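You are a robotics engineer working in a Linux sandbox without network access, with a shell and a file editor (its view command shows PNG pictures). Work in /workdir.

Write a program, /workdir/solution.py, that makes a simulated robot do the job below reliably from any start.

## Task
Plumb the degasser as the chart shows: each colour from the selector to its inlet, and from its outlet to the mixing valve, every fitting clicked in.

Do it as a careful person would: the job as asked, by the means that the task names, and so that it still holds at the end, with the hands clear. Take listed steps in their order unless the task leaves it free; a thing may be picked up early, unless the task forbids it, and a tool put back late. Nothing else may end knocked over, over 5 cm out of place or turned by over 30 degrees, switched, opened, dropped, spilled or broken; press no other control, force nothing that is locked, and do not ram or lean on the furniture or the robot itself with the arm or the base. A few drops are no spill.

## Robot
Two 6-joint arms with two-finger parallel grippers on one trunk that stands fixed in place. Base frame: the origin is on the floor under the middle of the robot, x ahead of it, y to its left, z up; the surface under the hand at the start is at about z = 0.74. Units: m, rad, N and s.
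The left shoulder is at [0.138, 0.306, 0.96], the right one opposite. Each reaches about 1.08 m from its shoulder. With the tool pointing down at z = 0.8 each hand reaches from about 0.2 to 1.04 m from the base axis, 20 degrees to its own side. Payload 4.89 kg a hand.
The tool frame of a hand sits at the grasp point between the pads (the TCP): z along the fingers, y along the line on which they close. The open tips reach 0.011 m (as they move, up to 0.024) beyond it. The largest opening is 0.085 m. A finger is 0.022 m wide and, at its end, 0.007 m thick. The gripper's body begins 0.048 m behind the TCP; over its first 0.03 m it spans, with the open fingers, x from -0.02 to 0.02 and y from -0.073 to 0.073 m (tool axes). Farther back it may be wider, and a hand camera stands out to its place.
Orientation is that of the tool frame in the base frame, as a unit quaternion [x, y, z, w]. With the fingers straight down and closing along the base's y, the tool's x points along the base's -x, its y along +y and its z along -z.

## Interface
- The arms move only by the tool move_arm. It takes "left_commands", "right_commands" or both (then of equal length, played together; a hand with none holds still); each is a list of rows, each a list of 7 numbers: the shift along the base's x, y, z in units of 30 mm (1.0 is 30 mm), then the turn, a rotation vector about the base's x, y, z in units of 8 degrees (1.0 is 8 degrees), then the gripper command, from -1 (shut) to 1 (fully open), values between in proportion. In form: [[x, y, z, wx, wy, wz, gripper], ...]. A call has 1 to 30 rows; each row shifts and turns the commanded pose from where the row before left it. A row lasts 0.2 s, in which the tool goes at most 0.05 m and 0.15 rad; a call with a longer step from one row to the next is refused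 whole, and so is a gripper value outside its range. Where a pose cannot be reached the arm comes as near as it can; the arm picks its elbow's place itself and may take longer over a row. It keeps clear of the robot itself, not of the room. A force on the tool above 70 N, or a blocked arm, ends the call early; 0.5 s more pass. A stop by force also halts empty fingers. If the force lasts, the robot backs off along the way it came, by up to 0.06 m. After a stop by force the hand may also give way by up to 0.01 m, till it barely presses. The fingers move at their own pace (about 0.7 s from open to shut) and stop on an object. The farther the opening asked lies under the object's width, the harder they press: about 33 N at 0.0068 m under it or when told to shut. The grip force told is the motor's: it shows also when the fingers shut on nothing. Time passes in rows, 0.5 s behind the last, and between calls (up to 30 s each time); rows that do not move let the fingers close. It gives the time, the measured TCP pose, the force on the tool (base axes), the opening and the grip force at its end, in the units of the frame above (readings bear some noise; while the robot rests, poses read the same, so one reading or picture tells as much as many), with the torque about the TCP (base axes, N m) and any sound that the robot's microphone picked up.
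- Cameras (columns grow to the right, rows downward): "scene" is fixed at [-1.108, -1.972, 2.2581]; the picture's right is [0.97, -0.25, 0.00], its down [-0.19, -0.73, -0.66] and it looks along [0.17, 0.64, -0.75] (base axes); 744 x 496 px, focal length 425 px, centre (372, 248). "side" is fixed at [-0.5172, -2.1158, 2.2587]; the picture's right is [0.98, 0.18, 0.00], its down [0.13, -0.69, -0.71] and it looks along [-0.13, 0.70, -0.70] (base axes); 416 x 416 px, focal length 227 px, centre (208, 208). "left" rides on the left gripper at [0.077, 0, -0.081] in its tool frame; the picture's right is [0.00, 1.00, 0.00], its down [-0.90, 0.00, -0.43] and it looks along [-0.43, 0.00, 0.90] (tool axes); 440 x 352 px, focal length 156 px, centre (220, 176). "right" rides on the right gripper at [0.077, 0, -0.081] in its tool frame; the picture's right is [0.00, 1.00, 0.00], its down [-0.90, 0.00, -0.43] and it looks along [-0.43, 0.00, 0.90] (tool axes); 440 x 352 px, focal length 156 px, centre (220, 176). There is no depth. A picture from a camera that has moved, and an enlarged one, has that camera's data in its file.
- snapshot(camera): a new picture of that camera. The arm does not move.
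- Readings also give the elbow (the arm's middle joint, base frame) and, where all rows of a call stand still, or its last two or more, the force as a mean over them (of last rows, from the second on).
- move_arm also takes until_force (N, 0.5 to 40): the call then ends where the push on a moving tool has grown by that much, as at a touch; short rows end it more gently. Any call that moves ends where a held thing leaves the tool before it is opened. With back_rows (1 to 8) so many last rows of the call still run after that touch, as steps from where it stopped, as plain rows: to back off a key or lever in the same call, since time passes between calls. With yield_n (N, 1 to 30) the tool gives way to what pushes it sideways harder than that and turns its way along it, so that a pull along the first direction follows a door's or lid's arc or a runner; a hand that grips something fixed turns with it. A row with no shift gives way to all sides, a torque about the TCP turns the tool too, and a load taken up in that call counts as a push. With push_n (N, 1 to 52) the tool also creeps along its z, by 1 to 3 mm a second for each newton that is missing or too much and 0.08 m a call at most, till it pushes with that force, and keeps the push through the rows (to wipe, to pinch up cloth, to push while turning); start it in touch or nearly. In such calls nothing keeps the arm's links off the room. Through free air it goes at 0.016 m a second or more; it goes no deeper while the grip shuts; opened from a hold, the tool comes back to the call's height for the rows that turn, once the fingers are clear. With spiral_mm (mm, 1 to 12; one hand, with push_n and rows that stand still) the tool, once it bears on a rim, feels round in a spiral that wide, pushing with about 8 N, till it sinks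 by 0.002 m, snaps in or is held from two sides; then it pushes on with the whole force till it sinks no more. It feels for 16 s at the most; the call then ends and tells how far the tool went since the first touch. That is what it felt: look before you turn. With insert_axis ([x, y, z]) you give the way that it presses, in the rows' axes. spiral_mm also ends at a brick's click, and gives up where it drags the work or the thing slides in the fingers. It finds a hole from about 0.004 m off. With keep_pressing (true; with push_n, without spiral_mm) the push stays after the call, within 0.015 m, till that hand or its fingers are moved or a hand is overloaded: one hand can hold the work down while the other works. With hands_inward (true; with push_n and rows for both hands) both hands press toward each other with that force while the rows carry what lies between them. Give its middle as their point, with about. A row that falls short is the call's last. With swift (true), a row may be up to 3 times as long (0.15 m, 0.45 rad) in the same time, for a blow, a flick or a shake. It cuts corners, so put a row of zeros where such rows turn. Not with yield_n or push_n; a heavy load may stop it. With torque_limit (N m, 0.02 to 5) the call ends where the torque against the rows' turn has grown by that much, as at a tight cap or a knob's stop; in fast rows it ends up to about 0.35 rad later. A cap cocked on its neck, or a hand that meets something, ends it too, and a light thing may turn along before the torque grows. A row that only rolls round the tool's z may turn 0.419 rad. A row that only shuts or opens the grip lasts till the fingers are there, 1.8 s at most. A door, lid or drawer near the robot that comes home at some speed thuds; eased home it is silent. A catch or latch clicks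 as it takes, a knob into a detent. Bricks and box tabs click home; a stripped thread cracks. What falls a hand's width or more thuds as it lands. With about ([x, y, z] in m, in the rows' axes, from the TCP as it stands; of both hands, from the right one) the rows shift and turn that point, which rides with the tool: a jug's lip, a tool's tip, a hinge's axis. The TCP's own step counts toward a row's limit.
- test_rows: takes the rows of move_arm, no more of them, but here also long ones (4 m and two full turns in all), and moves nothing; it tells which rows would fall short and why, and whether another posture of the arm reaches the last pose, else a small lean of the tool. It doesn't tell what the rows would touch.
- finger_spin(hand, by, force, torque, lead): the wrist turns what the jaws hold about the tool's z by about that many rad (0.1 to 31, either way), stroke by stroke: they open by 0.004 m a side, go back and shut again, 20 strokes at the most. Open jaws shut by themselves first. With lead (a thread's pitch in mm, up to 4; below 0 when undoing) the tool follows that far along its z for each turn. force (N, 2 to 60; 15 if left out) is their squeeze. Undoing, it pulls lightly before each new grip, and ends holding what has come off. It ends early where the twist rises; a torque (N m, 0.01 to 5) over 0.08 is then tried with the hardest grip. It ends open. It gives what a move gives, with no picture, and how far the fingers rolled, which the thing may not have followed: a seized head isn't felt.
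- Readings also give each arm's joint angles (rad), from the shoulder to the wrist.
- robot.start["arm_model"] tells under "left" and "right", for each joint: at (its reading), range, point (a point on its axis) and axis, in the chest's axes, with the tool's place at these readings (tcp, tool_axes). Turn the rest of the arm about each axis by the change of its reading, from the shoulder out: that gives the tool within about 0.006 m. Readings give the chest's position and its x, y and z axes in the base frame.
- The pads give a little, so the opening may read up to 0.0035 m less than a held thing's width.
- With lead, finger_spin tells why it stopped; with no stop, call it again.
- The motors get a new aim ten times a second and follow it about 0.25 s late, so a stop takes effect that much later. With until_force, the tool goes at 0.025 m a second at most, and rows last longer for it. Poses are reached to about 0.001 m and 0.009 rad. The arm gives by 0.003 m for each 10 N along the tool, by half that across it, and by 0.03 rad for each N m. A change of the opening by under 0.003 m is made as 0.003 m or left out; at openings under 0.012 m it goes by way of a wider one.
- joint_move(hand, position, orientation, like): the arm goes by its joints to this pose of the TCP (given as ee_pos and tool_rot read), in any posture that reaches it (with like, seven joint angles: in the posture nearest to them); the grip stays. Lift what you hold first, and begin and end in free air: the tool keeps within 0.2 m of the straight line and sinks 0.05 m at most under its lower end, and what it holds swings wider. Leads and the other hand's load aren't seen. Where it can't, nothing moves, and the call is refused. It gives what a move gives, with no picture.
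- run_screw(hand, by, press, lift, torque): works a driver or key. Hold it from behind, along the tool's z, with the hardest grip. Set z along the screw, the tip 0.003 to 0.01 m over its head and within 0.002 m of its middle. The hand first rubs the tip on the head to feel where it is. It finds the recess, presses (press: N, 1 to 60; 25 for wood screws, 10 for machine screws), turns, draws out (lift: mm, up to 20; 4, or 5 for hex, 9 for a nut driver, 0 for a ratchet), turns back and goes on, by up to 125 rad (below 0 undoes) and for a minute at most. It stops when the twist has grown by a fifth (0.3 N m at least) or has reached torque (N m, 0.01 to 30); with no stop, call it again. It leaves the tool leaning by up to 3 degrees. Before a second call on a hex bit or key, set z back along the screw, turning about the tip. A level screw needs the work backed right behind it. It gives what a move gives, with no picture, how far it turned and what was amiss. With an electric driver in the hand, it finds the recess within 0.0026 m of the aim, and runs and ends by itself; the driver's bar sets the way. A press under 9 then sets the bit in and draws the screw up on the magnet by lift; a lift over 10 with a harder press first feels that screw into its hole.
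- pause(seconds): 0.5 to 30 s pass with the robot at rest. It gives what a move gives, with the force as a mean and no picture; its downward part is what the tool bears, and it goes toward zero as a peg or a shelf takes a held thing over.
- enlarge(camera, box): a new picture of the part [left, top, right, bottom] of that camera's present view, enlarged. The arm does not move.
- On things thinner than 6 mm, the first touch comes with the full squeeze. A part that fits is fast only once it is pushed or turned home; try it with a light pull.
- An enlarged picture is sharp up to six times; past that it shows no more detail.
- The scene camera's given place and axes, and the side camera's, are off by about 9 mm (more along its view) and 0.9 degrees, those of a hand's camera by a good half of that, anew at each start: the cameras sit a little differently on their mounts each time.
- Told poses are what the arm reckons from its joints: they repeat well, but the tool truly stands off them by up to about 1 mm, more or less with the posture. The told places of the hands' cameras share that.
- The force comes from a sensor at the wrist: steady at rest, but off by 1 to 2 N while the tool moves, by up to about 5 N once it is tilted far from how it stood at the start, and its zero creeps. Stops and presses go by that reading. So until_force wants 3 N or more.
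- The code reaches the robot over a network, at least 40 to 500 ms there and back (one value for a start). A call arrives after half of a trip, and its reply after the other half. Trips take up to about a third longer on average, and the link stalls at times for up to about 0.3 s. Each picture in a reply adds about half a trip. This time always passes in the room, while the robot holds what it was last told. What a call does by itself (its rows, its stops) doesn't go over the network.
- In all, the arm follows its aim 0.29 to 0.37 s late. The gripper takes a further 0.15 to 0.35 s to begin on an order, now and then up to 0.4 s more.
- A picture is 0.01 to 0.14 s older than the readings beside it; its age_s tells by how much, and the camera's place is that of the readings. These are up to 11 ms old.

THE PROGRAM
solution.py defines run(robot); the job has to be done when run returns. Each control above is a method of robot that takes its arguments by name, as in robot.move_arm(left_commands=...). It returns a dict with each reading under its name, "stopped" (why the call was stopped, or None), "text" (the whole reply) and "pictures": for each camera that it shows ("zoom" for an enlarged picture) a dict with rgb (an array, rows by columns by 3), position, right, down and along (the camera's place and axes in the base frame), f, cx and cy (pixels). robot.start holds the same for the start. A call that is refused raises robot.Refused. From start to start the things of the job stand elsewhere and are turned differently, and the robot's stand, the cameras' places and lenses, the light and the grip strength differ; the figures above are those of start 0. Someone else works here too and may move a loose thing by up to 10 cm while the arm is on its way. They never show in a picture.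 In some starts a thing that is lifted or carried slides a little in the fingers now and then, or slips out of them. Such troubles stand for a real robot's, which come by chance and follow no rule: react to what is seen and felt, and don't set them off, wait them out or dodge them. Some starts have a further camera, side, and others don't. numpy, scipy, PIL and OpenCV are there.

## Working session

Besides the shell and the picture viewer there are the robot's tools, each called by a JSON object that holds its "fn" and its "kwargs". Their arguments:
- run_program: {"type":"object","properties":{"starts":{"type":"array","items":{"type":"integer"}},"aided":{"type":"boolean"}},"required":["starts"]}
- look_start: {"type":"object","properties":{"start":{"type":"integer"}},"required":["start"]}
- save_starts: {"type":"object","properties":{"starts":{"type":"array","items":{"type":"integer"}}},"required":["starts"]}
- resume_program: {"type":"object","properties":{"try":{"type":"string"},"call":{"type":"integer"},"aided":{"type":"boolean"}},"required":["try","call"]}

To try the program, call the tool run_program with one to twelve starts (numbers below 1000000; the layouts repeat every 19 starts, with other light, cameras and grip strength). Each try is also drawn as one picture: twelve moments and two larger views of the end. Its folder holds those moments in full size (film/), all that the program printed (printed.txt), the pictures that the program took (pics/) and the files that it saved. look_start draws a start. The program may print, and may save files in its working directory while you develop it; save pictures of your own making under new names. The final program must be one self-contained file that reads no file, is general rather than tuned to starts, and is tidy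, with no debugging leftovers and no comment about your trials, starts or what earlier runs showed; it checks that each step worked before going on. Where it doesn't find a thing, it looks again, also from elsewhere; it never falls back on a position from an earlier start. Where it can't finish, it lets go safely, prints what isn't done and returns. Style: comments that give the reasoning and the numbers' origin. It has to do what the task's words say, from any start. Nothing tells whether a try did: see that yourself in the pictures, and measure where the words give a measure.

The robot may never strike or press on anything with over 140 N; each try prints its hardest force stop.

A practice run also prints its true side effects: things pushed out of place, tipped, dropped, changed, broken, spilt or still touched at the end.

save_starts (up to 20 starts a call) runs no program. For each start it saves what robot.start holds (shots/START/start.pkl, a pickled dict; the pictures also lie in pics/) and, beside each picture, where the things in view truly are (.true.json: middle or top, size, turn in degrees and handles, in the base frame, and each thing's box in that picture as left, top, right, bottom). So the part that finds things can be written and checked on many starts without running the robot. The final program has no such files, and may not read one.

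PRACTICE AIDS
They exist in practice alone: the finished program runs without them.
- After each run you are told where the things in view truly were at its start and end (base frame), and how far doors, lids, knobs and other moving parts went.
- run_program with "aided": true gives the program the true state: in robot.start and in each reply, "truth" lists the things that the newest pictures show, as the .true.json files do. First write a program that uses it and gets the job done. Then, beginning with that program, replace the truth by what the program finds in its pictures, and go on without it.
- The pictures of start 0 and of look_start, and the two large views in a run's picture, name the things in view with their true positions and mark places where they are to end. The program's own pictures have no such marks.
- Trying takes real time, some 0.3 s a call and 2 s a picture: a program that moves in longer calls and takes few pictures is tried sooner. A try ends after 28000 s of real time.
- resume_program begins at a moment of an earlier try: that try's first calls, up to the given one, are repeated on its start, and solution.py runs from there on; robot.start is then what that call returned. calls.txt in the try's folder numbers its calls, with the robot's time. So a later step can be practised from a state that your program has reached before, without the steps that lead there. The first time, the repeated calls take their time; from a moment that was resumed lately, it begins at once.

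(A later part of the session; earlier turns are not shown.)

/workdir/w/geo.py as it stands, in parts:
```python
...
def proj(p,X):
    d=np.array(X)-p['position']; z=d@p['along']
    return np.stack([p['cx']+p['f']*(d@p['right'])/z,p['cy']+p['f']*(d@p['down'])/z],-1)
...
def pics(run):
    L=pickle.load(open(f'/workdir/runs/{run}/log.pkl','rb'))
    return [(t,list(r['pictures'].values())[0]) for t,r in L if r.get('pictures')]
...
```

```bash
cd /workdir; cat > w/col.py <<'E'
import json,pickle,numpy as np,cv2,sys
sys.path.insert(0,'w')
from geo import *
for s in range(38):
    st=pickle.load(open(f'shots/{s}/start.pkl','rb'))
    for c in ['left','right']:
        p=st['pictures'][c]; im=p['rgb'].astype(float)
        d=json.load(open(f'shots/{s}/pics/000_{c}.true.json'))
        col={}; tab=[]
        for t in d['things']:
            if 'fitting' in t['name'] and 'box' in t:
                l,u,r,b=t['box']; px=im[max(u-3,0):b+3,max(l-3,0):r+3].reshape(-1,3)
                tb=np.median(im[max(u-15,0):b+5,max(l-15,0):r+15].reshape(-1,3),0); tab.append(tb)
                n=px/tb; n=n/(n.sum(1,keepdims=True)+.2)
                k=t['name'][0]
                sc={'r':n[:,0]-n[:,1],'y':n[:,1]-n[:,2],'b':n[:,2]-n[:,0]}[k]
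                col.setdefault(k,[]).append(np.median(px[np.argsort(sc)[-25:]],0))
        tb=np.median(tab,0)
        g=cv2.cvtColor(p['rgb'],cv2.COLOR_RGB2GRAY).astype(float)
        hp=g-cv2.GaussianBlur(g,(0,0),1.5)
        print(s,c[0],'tab',tb.astype(int),(tb/tb[1]).round(2)[[0,2]],{k:np.median(v,0).astype(int).tolist() for k,v in sorted(col.items())},'noise %.1f sharp %.0f'%(np.median(abs(hp[:200]))*1.48,np.percentile(abs(hp),99.5)))
E
python3 w/col.py
```

```text
0 l tab [113 114  92] [0.99 0.81] {'b': [43, 56, 81], 'r': [111, 43, 36], 'y': [148, 119, 44]} noise 1.3 sharp 20
0 r tab [129 140 115] [0.92 0.82] {'b': [33, 53, 88], 'r': [134, 46, 38], 'y': [190, 160, 47]} noise 2.7 sharp 61
1 l tab [134 134 116] [1.   0.86] {'b': [38, 54, 94], 'r': [100, 29, 20], 'y': [132, 98, 20]} noise 1.7 sharp 62
1 r tab [155 166 144] [0.93 0.86] {'b': [64, 89, 141], 'r': [175, 77, 73], 'y': [234, 203, 85]} noise 1.9 sharp 42
2 l tab [121 126 115] [0.96 0.91] {'b': [49, 69, 114], 'r': [126, 47, 43], 'y': [132, 105, 37]} noise 1.7 sharp 23
2 r tab [101 107  97] [0.95 0.91] {'b': [38, 56, 97], 'r': [123, 46, 44], 'y': [148, 121, 43]} noise 2.3 sharp 46
3 l tab [139 146 130] [0.95 0.89] {'b': [46, 69, 118], 'r': [127, 45, 40], 'y': [142, 114, 36]} noise 1.9 sharp 48
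3 r tab [137 147 129] [0.94 0.88] {'r': [151, 54, 49], 'y': [189, 157, 54]} noise 1.1 sharp 54
4 l tab [138 138 110] [1.  0.8] {'b': [41, 58, 95], 'r': [119, 36, 30], 'y': [141, 109, 25]} noise 1.2 sharp 61
4 r tab [127 138 121] [0.92 0.88] {'b': [44, 71, 120], 'r': [160, 66, 60], 'y': [174, 151, 60]} noise 2.3 sharp 49
5 l tab [123 129 113] [0.95 0.87] {'b': [42, 57, 85], 'r': [133, 55, 50], 'y': [142, 116, 47]} noise 1.6 sharp 53
5 r tab [110 121 107] [0.91 0.88] {'b': [37, 57, 98], 'r': [146, 61, 59], 'y': [172, 150, 58]} noise 2.4 sharp 48
6 l tab [148 148 124] [1.   0.84] {'b': [54, 73, 113], 'r': [147, 59, 55], 'y': [170, 132, 50]} noise 2.5 sharp 42
6 r tab [122 124 102] [0.99 0.82] {'b': [38, 56, 91], 'r': [145, 53, 45], 'y': [175, 140, 47]} noise 1.3 sharp 55
7 l tab [100 109  99] [0.92 0.91] {'b': [44, 62, 101], 'r': [91, 36, 33], 'y': [133, 107, 37]} noise 1.4 sharp 34
7 r tab [104 107  93] [0.97 0.87] {'b': [43, 60, 95], 'r': [107, 47, 42], 'y': [161, 130, 53]} noise 1.4 sharp 46
8 l tab [115 120 103] [0.96 0.85] {'b': [51, 72, 112], 'r': [120, 44, 35], 'y': [148, 118, 41]} noise 2.5 sharp 31
8 r tab [106 119 105] [0.89 0.88] {'b': [44, 65, 102], 'r': [126, 58, 54], 'y': [155, 137, 60]} noise 2.2 sharp 46
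9 l tab [138 136 121] [1.01 0.89] {'b': [52, 63, 92], 'r': [137, 48, 43], 'y': [152, 119, 46]} noise 1.0 sharp 30
9 r tab [115 121 112] [0.95 0.92] {'b': [37, 53, 94], 'r': [129, 54, 51], 'y': [145, 118, 47]} noise 1.2 sharp 26
10 l tab [129 137 127] [0.94 0.93] {'b': [51, 70, 108], 'r': [141, 62, 59], 'y': [153, 131, 55]} noise 1.5 sharp 46
10 r tab [ 95 102  95] [0.93 0.94] {'b': [33, 50, 88], 'r': [113, 46, 44], 'y': [126, 105, 40]} noise 1.8 sharp 59
11 l tab [143 153 139] [0.93 0.91] {'b': [53, 78, 128], 'r': [151, 64, 57], 'y': [180, 154, 56]} noise 1.9 sharp 30
11 r tab [149 158 141] [0.94 0.89] {'b': [48, 77, 136], 'r': [186, 62, 54], 'y': [209, 176, 52]} noise 2.9 sharp 73
12 l tab [174 178 158] [0.97 0.88] {'b': [90, 113, 149], 'r': [154, 81, 70], 'y': [218, 185, 87]} noise 2.4 sharp 33
12 r tab [141 152 130] [0.93 0.85] {'b': [58, 82, 125], 'r': [151, 63, 56], 'y': [200, 172, 71]} noise 2.3 sharp 64
13 l tab [130 143 128] [0.91 0.9 ] {'b': [52, 87, 155], 'r': [156, 54, 52], 'y': [152, 130, 38]} noise 1.1 sharp 46
13 r tab [131 147 134] [0.89 0.91] {'b': [42, 69, 124], 'r': [154, 62, 60], 'y': [182, 161, 64]} noise 1.2 sharp 54
14 l tab [121 121 105] [1.   0.86] {'b': [46, 61, 94], 'r': [118, 46, 40], 'y': [140, 110, 44]} noise 1.0 sharp 40
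14 r tab [102 108  92] [0.94 0.85] {'b': [39, 59, 96], 'r': [137, 53, 48], 'y': [162, 134, 47]} noise 2.4 sharp 43
15 l tab [125 132 118] [0.94 0.89] {'b': [42, 61, 97], 'r': [118, 42, 36], 'y': [131, 108, 31]} noise 2.2 sharp 60
15 r tab [128 136 122] [0.94 0.89] {'b': [43, 67, 117], 'r': [141, 54, 51], 'y': [186, 156, 60]} noise 1.6 sharp 67
16 l tab [147 158 142] [0.93 0.9 ] {'b': [59, 83, 133], 'r': [138, 53, 49], 'y': [201, 170, 61]} noise 1.4 sharp 52
16 r tab [140 153 140] [0.92 0.92] {'b': [33, 58, 104], 'r': [129, 51, 48], 'y': [199, 175, 74]} noise 2.4 sharp 94
17 l tab [146 153 141] [0.95 0.92] {'b': [52, 74, 123], 'r': [162, 72, 68], 'y': [181, 150, 59]} noise 1.0 sharp 27
17 r tab [137 141 128] [0.97 0.9 ] {'b': [43, 65, 113], 'r': [143, 57, 52], 'y': [220, 184, 72]} noise 1.7 sharp 72
18 l tab [100 107  96] [0.94 0.9 ] {'b': [40, 59, 99], 'r': [91, 35, 32], 'y': [127, 105, 39]} noise 1.9 sharp 29
18 r tab [106 115 104] [0.92 0.9 ] {'b': [34, 55, 96], 'r': [126, 44, 41], 'y': [164, 140, 49]} noise 1.8 sharp 57
19 l tab [123 136 121] [0.91 0.89] {'b': [36, 55, 94], 'r': [118, 44, 41], 'y': [162, 140, 54]} noise 1.0 sharp 41
19 r tab [105 114  93] [0.92 0.82] {'b': [18, 27, 44], 'r': [134, 48, 42], 'y': [157, 130, 38]} noise 1.5 sharp 40
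20 l tab [107 109  94] [0.98 0.86] {'b': [40, 58, 93], 'r': [114, 43, 36], 'y': [138, 112, 35]} noise 1.1 sharp 32
20 r tab [131 138 119] [0.95 0.86] {'b': [29, 51, 95], 'r': [121, 33, 28], 'y': [185, 148, 33]} noise 1.5 sharp 82
21 l tab [153 157 140] [0.97 0.89] {'b': [45, 65, 110], 'r': [141, 43, 35], 'y': [148, 116, 30]} noise 2.6 sharp 67
21 r tab [126 128 113] [0.99 0.89] {'b': [35, 54, 94], 'r': [154, 49, 45], 'y': [181, 142, 47]} noise 1.3 sharp 59
22 l tab [128 133 117] [0.96 0.88] {'b': [44, 59, 91], 'r': [129, 53, 48], 'y': [167, 138, 57]} noise 1.0 sharp 38
22 r tab [141 145 126] [0.97 0.87] {'b': [47, 66, 111], 'r': [166, 62, 57], 'y': [222, 180, 72]} noise 1.3 sharp 45
23 l tab [110 122 110] [0.91 0.9 ] {'b': [49, 73, 121], 'r': [119, 46, 44], 'y': [126, 108, 36]} noise 1.1 sharp 31
23 r tab [ 98 102  86] [0.96 0.84] {'b': [32, 48, 77], 'r': [119, 42, 36], 'y': [145, 118, 33]} noise 1.2 sharp 62
24 l tab [114 123 111] [0.93 0.9 ] {'b': [42, 64, 106], 'r': [99, 34, 30], 'y': [103, 84, 28]} noise 1.1 sharp 47
24 r tab [121 134 124] [0.9  0.93] {'b': [37, 57, 94], 'r': [117, 46, 46], 'y': [171, 147, 58]} noise 2.2 sharp 72
25 l tab [ 95 102  94] [0.93 0.92] {'b': [22, 38, 71], 'r': [75, 20, 17], 'y': [80, 63, 12]} noise 1.2 sharp 62
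25 r tab [136 139 121] [0.98 0.87] {'b': [48, 68, 110], 'r': [148, 64, 59], 'y': [198, 161, 65]} noise 1.3 sharp 76
26 l tab [120 120 108] [1.  0.9] {'b': [44, 63, 105], 'r': [125, 44, 40], 'y': [151, 120, 37]} noise 1.0 sharp 48
26 r tab [107 109  94] [0.98 0.86] {'b': [30, 47, 84], 'r': [116, 33, 28], 'y': [158, 122, 41]} noise 1.2 sharp 76
27 l tab [109 118 105] [0.92 0.89] {'b': [33, 52, 81], 'r': [100, 34, 29], 'y': [138, 115, 40]} noise 1.6 sharp 71
27 r tab [108 111  93] [0.97 0.84] {'b': [34, 47, 72], 'r': [143, 49, 43], 'y': [180, 146, 53]} noise 1.1 sharp 47
28 l tab [108 114 101] [0.95 0.89] {'b': [38, 50, 76], 'r': [117, 43, 38], 'y': [136, 111, 43]} noise 1.0 sharp 23
28 r tab [100 113 103] [0.88 0.91] {'b': [34, 52, 87], 'r': [127, 52, 48], 'y': [142, 127, 52]} noise 1.2 sharp 23
29 l tab [107 125 123] [0.85 0.98] {'b': [43, 65, 109], 'r': [119, 59, 60], 'y': [108, 98, 44]} noise 2.4 sharp 34
29 r tab [109 123 108] [0.89 0.88] {'b': [39, 62, 103], 'r': [129, 56, 51], 'y': [132, 115, 44]} noise 2.2 sharp 52
30 l tab [143 174 164] [0.82 0.94] {'b': [50, 86, 141], 'r': [140, 62, 61], 'y': [167, 158, 59]} noise 1.0 sharp 59
30 r tab [141 152 131] [0.93 0.86] {'b': [57, 86, 142], 'r': [163, 58, 52], 'y': [221, 187, 68]} noise 2.4 sharp 46
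31 l tab [125 126 110] [0.99 0.87] {'b': [52, 69, 110], 'r': [140, 47, 42], 'y': [167, 134, 45]} noise 1.5 sharp 42
31 r tab [144 147 124] [0.98 0.84] {'b': [59, 78, 121], 'r': [167, 71, 65], 'y': [200, 166, 68]} noise 1.7 sharp 35
32 l tab [147 150 132] [0.98 0.88] {'b': [52, 71, 113], 'r': [120, 42, 34], 'y': [164, 132, 46]} noise 1.1 sharp 59
32 r tab [140 140 120] [1.   0.86] {'b': [51, 73, 123], 'r': [153, 52, 44], 'y': [198, 156, 48]} noise 1.5 sharp 61
33 l tab [105 114  99] [0.92 0.87] {'b': [37, 56, 94], 'r': [98, 35, 31], 'y': [115, 95, 28]} noise 1.4 sharp 35
33 r tab [116 128 114] [0.91 0.89] {'b': [37, 57, 95], 'r': [146, 56, 52], 'y': [168, 142, 45]} noise 2.2 sharp 36
34 l tab [116 118 105] [0.98 0.89] {'b': [54, 65, 91], 'r': [120, 59, 53], 'y': [149, 123, 62]} noise 1.4 sharp 23
34 r tab [109 112  96] [0.97 0.86] {'b': [43, 61, 93], 'r': [127, 50, 43], 'y': [172, 138, 51]} noise 2.2 sharp 41
35 l tab [150 159 143] [0.94 0.9 ] {'b': [60, 81, 126], 'r': [143, 60, 56], 'y': [224, 193, 81]} noise 1.0 sharp 37
35 r tab [128 136 123] [0.94 0.9 ] {'b': [42, 60, 106], 'r': [158, 70, 67], 'y': [184, 161, 72]} noise 2.3 sharp 27
36 l tab [118 131 121] [0.9  0.92] {'b': [39, 62, 107], 'r': [105, 46, 44], 'y': [116, 96, 31]} noise 0.9 sharp 39
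36 r tab [107 120 109] [0.89 0.91] {'b': [33, 56, 99], 'r': [112, 45, 42], 'y': [167, 146, 61]} noise 2.2 sharp 48
37 l tab [145 149 130] [0.97 0.87] {'b': [67, 86, 124], 'r': [127, 55, 50], 'y': [191, 158, 63]} noise 1.2 sharp 53
37 r tab [106 112 100] [0.95 0.89] {'b': [35, 55, 97], 'r': [119, 43, 39], 'y': [167, 138, 49]} noise 1.1 sharp 53
```

```bash
cd /workdir; cat > w/p1.py <<'E'
import cv2
import numpy as np
from scipy import ndimage
from scipy.optimize import least_squares
from scipy.spatial.transform import Rotation

COLOURS = ("red", "yellow", "blue")
UP = np.array([0.0, 0.0, 1.0])

BENCH_Z = 0.74
PORT_RISE = 0.048
BODY_R, BODY_HALF = 0.007, 0.011
FITTING_HALF = 0.021
TUBE_R = 0.0016
FITTING_PARTS = (
    ((-BODY_HALF, BODY_R - 0.001), (-BODY_HALF + 0.001, BODY_R), (BODY_HALF - 0.001, BODY_R), (BODY_HALF, BODY_R - 0.001)),
    ((-FITTING_HALF, 0.003), (-BODY_HALF, 0.0045)),
    ((-FITTING_HALF - 0.010, TUBE_R), (-FITTING_HALF, TUBE_R)))
RING_R = (0.0065, 0.0115)
BOXES = {"selector": (0.226, 0.036, 3), "degasser": (0.0, 0.038, 6), "valve": (-0.226, 0.036, 3)}
PORTS = ([("selector", c, "out") for c in COLOURS]
         + [("degasser", c, way) for c in COLOURS for way in ("in", "out")]
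         + [("valve", c, "in") for c in COLOURS])


def heading(yaw, pitch=0.0):
    return np.array([np.cos(yaw) * np.cos(pitch), np.sin(yaw) * np.cos(pitch), np.sin(pitch)])


class View:
    def __init__(self, picture, balance):
        self.told_position = np.array(picture["position"], float)
        self.told_axes = np.array([picture["right"], picture["down"], picture["along"]], float).T
        self.position, self.axes = self.told_position, self.told_axes
        self.f, self.centre = picture["f"], np.array([picture["cx"], picture["cy"]]) - 0.5
        self.rgb = np.asarray(picture["rgb"])
        self.maps = colour_maps(self.rgb, balance)

    def correct(self, mount):
        self.position = self.told_position + self.told_axes @ mount[:3]
        self.axes = self.told_axes @ Rotation.from_rotvec(mount[3:]).as_matrix()
        return self

    def project(self, points):
        local = (points - self.position) @ self.axes
        return self.centre + self.f * local[..., :2] / np.maximum(local[..., 2:], 1e-3)

    def sample(self, points):
        uv = self.project(points).astype(np.float32)
        values = cv2.remap(self.maps, uv[..., 0], uv[..., 1], cv2.INTER_LINEAR, borderMode=cv2.BORDER_REPLICATE)
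        seen = np.all((uv > -0.5) & (uv < np.array(self.maps.shape[1::-1]) - 0.5), axis=-1)
        return values * seen[..., None], seen


def colour_maps(rgb, balance):
    r, g, b = cv2.split(cv2.GaussianBlur(rgb.astype(np.float32), (0, 0), 0.6) / np.float32(balance))
    total = r + g + b + 12
    u, w = (r - g) / total, (g - b) / total
    red = (u - 0.48 * np.maximum(w, 0)) / 0.36
    return np.clip(np.dstack([red, w / 0.22, -w / 0.22]), 0, 1.2)


def outline_distance(view, centre, axis, pixels):
    side = np.cross(UP, axis)
    side /= np.linalg.norm(side)
    angles = np.linspace(0, 2 * np.pi, 16, endpoint=False)[:, None]
    rim = np.cos(angles) * side + np.sin(angles) * np.cross(axis, side)
    nearest = np.inf
    for part in FITTING_PARTS:
        points = view.project(np.vstack([centre + s * axis + r * rim for s, r in part]))
        hull = points[cv2.convexHull(points.astype(np.float32), clockwise=False, returnPoints=False).ravel()]
        edges = np.roll(hull, -1, axis=0) - hull
        normals = edges[:, ::-1] * [1, -1] / (np.linalg.norm(edges, axis=1, keepdims=True) + 1e-9)
        nearest = np.minimum(nearest, (pixels @ normals.T - np.sum(hull * normals, axis=1)).max(axis=1))
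    return nearest * ((centre - view.position) @ view.axes[:, 2]) / view.f


def fit_fitting(views, colour, pose, prior, spread):
    """pose: x, y, z, yaw, pitch"""
    k = COLOURS.index(colour)
    for band, soft in ((0.009, 0.0012), (0.005, 0.0006), (0.003, 0.0003)):
        patches = []
        for view in views:
            step = max(1, int(soft * view.f / np.linalg.norm(pose[:3] - view.position)))
            rows, cols = np.mgrid[0:view.maps.shape[0]:step, 0:view.maps.shape[1]:step]
            pixels = np.c_[cols.ravel(), rows.ravel()]
            pixels = pixels[np.abs(outline_distance(view, pose[:3], heading(*pose[3:]), pixels)) < band]
            values = view.maps[pixels[:, 1], pixels[:, 0]]
            keep = np.delete(values, k, axis=1).max(axis=1) < 0.45
            patches.append((view, pixels[keep], np.clip((values[keep, k] - 0.2) / 0.55, 0, 1)))
        count = sum(len(p[1]) for p in patches)
        if count < 50:
            return pose, 1.0

        def residuals(q):
            parts = [0.5 - 0.5 * np.tanh(outline_distance(v, q[:3], heading(*q[3:]), px) / (2 * soft)) - seen
                     for v, px, seen in patches]
            return np.concatenate(parts + [(q - prior) / spread * np.sqrt(count) * 0.03])
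        scale = np.array([0.001, 0.001, 0.001, 0.05, 0.05])
        start = pose
        found = least_squares(lambda d: residuals(start + (d - 1) * scale), np.ones(5), diff_step=0.02, max_nfev=15, xtol=1e-3, ftol=1e-4)
        pose = start + (found.x - 1) * scale
    return pose, float(np.sqrt(np.mean(found.fun[:-5] ** 2)))
E
cat > w/t1.py <<'E'
import sys,time; sys.path.insert(0,'w')
from p1 import *
import geo
c=np.load('w/c0_right.npy')
bal=np.array([0.92,1,0.83])
P=[View(p,bal).correct(c) for t,p in geo.pics('005_start0')]
P6=[View(p,bal).correct(c) for t,p in geo.pics('006_start0')]
def draw(v,pose):
    r,cc=np.mgrid[0:352,0:440]; d=outline_distance(v,pose[:3],heading(*pose[3:]),np.c_[cc.ravel(),r.ravel()]).reshape(352,440)
    im=v.rgb.copy(); m=(np.clip(v.maps,0,1)*255).astype(np.uint8)
    e=(d<0)^ndimage.binary_erosion(d<0); im[e]=(255,0,255); m[e]=255
    return np.vstack([im,m])
out=[]
F=np.array([0.508,0.137,0.7455,np.radians(-16),0])
for v,p0 in [(P[0],F),(P[1],F),(P[2],F),(P[3],np.array([0.539,0.1513,0.786,0,0])),(P6[0],np.array([0.5475,0.1507,0.792,0,0]))]:
  for sp in ([0.01,0.01,0.0003,1,0.01],[0.02,0.02,0.02,1,1]):
    t=time.time();q,e=fit_fitting([v],'yellow',p0+[0.002,0.002,0,0.05,0],p0,np.array(sp))
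    print((q[:3]*1000).round(1),np.degrees(q[3:]).round(1),round(e,3),round(time.time()-t,2))
  out.append(draw(v,q))
q,e=fit_fitting(P[:2],'yellow',F,F,np.array([0.02,0.02,0.02,1,1]));print((q[:3]*1000).round(1),np.degrees(q[3:]).round(1),round(e,3))
cv2.imwrite('w/a.png',np.hstack([o[:,60:380] for o in out])[...,::-1])
E
python3 w/t1.py
```

```text
Traceback (most recent call last):
  File "/workdir/w/t1.py", line 6, in <module>
    P=[View(p,bal).correct(c) for t,p in geo.pics('005_start0')]
       ~~~~~~~~~~~~~~~~~~~^^^
  File "/workdir/w/p1.py", line 41, in correct
    self.axes = self.told_axes @ Rotation.from_rotvec(mount[3:]).as_matrix()
                                 ~~~~~~~~~~~~~~~~~~~~^^^^^^^^^^^
  File "scipy/spatial/transform/_rotation.pyx", line 1280, in scipy.spatial.transform._rotation.Rotation.from_rotvec
ValueError: Expected `rot_vec` to have shape (3,) or (N, 3), got (4,)
```

View /workdir/w/a.png

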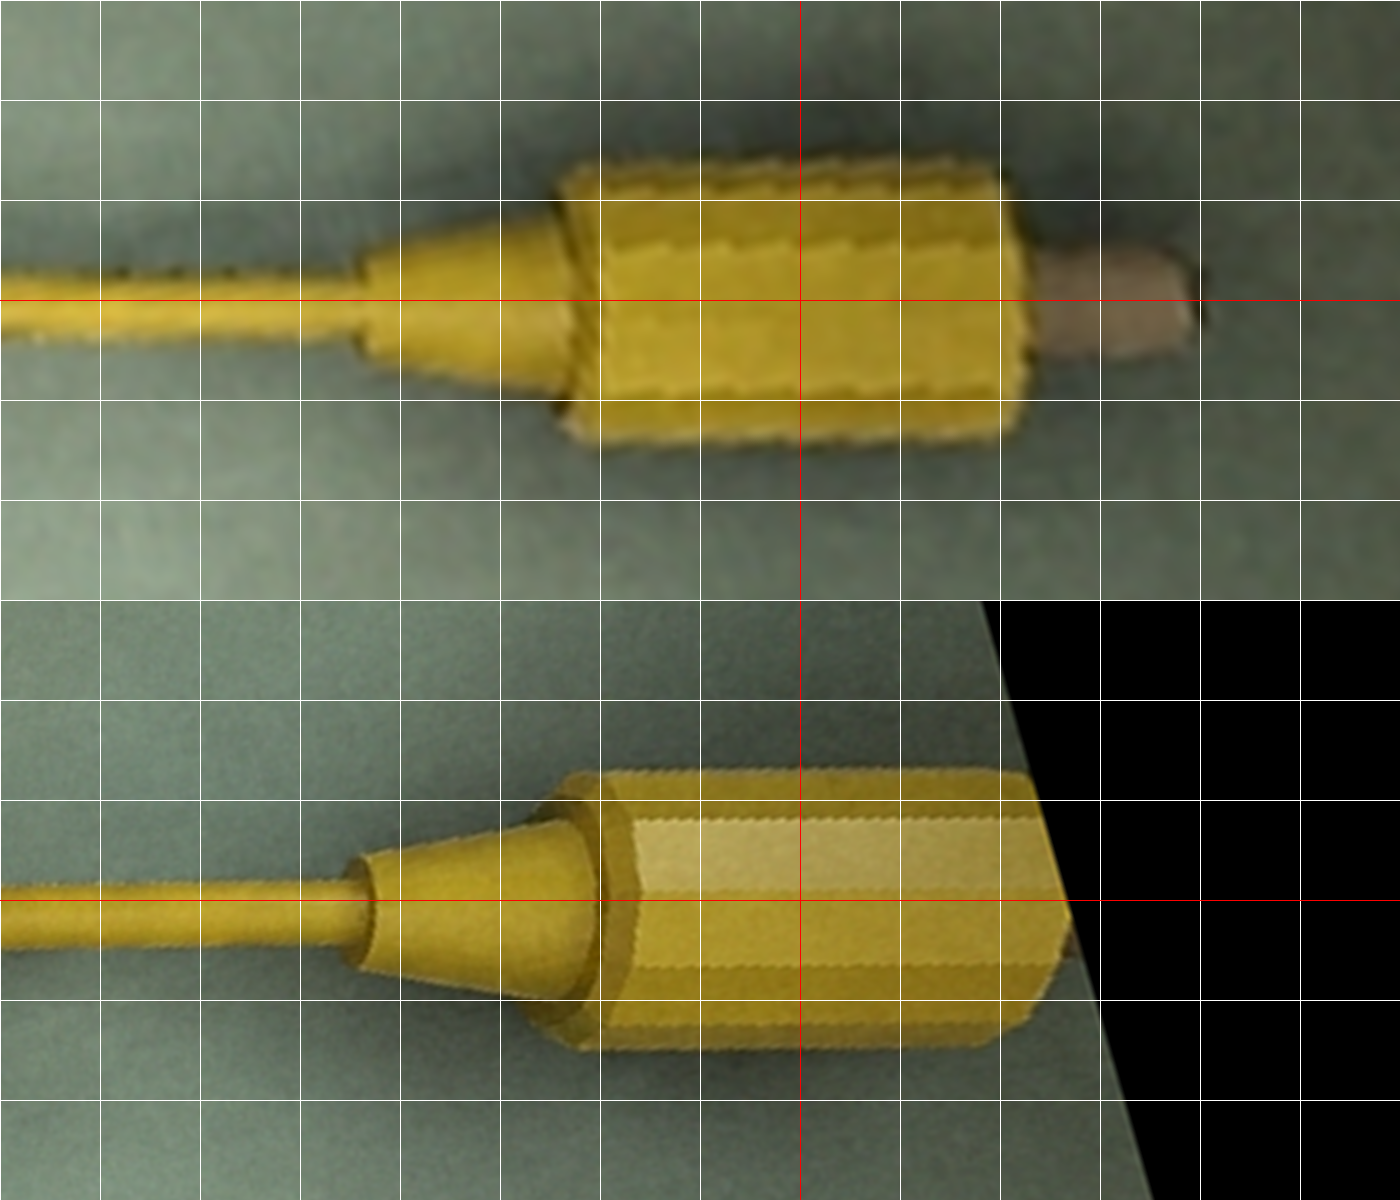

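```bash
cd /workdir; sed -i "s/c=np.load('w\/c0_right.npy')/c=np.load('w\/c0_right.npy')[:6]/" w/t1.py; python3 w/t1.py
```

```text
[507.3 137.1 745.6] [-15.4   0.3] 0.121 0.21
[508.6 136.7 744. ] [-15.4   7. ] 0.105 0.17
[507.7 137.1 745.4] [-15.5   0.4] 0.22 0.19
[515.8 134.8 738.8] [-15.4  24.6] 0.236 0.29
[506.8 137.3 745.8] [-15.1   0.6] 0.237 0.17
[506.6 137.4 745.3] [-14.7  17.5] 0.27 0.52
[537.2 151.5 786.2] [0.4 0.6] 0.289 0.18
[537.4 151.6 787.8] [ 0.3 45.3] 0.302 0.24
[544.8 151.  791.8] [ 0.9 -0.1] 0.344 0.1
[544.4 150.9 798.2] [ 0.6 34.4] 0.3 0.14
[509.9 136.4 742.9] [-15.4  14.5] 0.224
```

View /workdir/w/a.png

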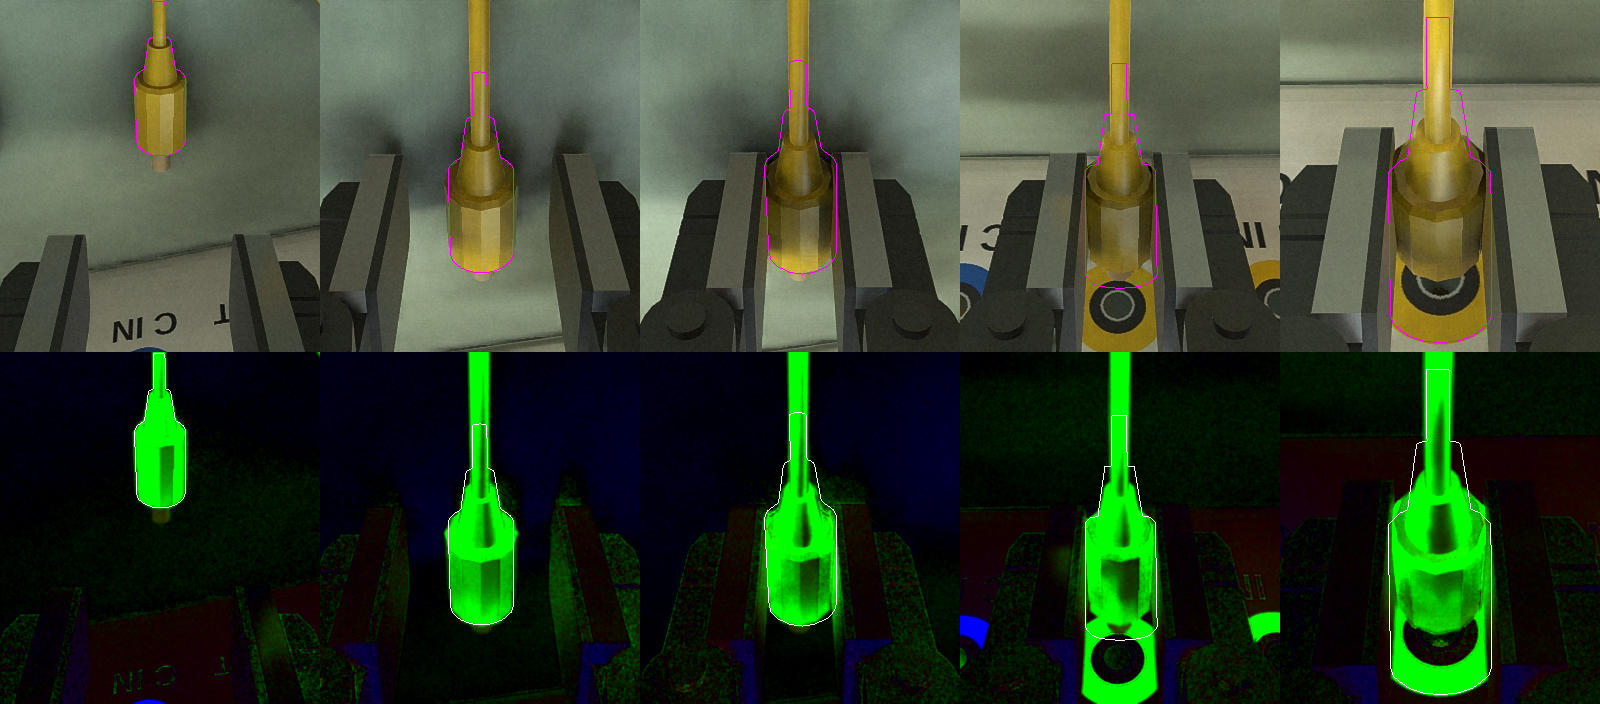

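```bash
cd /workdir; python3 - <<'E'
s=open('w/p1.py').read()
s=s.replace("""    for band, soft in""","""    masks = []
    for view in views:
        width = int(0.002 * view.f / ((pose[:3] - view.position) @ view.axes[:, 2])) * 2 + 1
        own = cv2.morphologyEx(view.maps[..., k], cv2.MORPH_CLOSE, np.ones((1, width), np.uint8))
        masks.append((np.clip((own - 0.25) / 0.4, 0, 1), np.delete(view.maps, k, axis=2).max(axis=2) > 0.45))
    for band, soft in""")
s=s.replace("""        for view in views:
            step""","""        for view, (own, hidden) in zip(views, masks):
            step""")
s=s.replace("""            values = view.maps[pixels[:, 1], pixels[:, 0]]
            keep = np.delete(values, k, axis=1).max(axis=1) < 0.45
            patches.append((view, pixels[keep], np.clip((values[keep, k] - 0.2) / 0.55, 0, 1)))
""","""            pixels = pixels[~hidden[pixels[:, 1], pixels[:, 0]]]
            patches.append((view, pixels, own[pixels[:, 1], pixels[:, 0]]))
""")
s=s.replace("((0.009, 0.0012), (0.005, 0.0006), (0.003, 0.0003))","((0.009, 0.0008), (0.004, 0.0004), (0.002, 0.0002))")
s=s.replace("/ (2 * soft))","/ (1.5 * soft))")
s=s.replace("(-FITTING_HALF - 0.010, TUBE_R)","(-FITTING_HALF - 0.025, TUBE_R)")
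s=s.replace("""            pixels = pixels[np.abs(outline_distance(view, pose[:3], heading(*pose[3:]), pixels)) < band]
""","""            pixels = pixels[np.abs(outline_distance(view, pose[:3], heading(*pose[3:]), pixels)) < band]
            middle, end = view.project(np.array([pose[:3], pose[:3] - 0.032 * heading(*pose[3:])]))
            pixels = pixels[(pixels - end) @ (middle - end) > 0]
""")
open('w/p1.py','w').write(s)
E
python3 w/t1.py
cat > w/t2.py <<'E'
import sys,time; sys.path.insert(0,'w')
from p1 import *
import p1,geo
c=np.load('w/c0_right.npy')[:6]
bal=np.array([0.92,1,0.83])
P=[View(p,bal).correct(c) for t,p in geo.pics('005_start0')]
Q=[View(p,bal).correct(c) for t,p in geo.pics('003_start0')]
F=np.array([0.508,0.137,0.7455,np.radians(-16),0])
q,e=fit_fitting([P[0],P[1],Q[1],Q[2],Q[5]],'yellow',F,F,np.array([0.02,0.02,0.02,1,1]));print((q[:3]*1000).round(1),np.degrees(q[3:]).round(1),round(e,3))
out=[]
for v in [P[0],P[1],Q[1],Q[2],Q[5]]:
    u0=v.project(q[:3]); sc=v.f/((q[:3]-v.position)@v.axes[:,2])
    r,cc=np.mgrid[-0.035:0.025:600j,-0.017:0.017:340j]
    px=np.dstack([cc*sc+u0[0],r*sc+u0[1]]).astype(np.float32)
    im=cv2.remap(v.rgb,px[...,0],px[...,1],cv2.INTER_CUBIC)
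    d=outline_distance(v,q[:3],heading(*q[3:]),px.reshape(-1,2)).reshape(600,340)
    e=(d<0)^ndimage.binary_erosion(d<0); im[e]=(255,0,255); out.append(im)
cv2.imwrite('w/a.png',np.hstack(out)[...,::-1])
E
python3 w/t2.py
```

```text
[507.5 137.  745.6] [-15.4   0.1] 0.089 0.26
[507.  137.2 746.3] [-15.4  -0.2] 0.087 0.24
[508.2 137.  745.3] [-15.5   0.2] 0.186 0.25
[512.8 135.7 741.7] [-15.5   6.8] 0.152 0.27
[507.  137.3 746.1] [-14.8   0.6] 0.241 0.27
[501.7 138.8 750.2] [-14.9  -3.1] 0.194 0.2
[537.9 151.7 786.5] [0.9 1. ] 0.305 0.55
[537.8 151.7 787.9] [ 0.8 10. ] 0.281 0.41
[546.6 151.  791.7] [ 1.  -0.9] 0.319 0.2
[543.9 151.  793.2] [  1.1 -11. ] 0.249 0.29
[508.1 137.  745.2] [-15.5   1. ] 0.167
[507.8 136.9 745.5] [-15.5   0.9] 0.155
```

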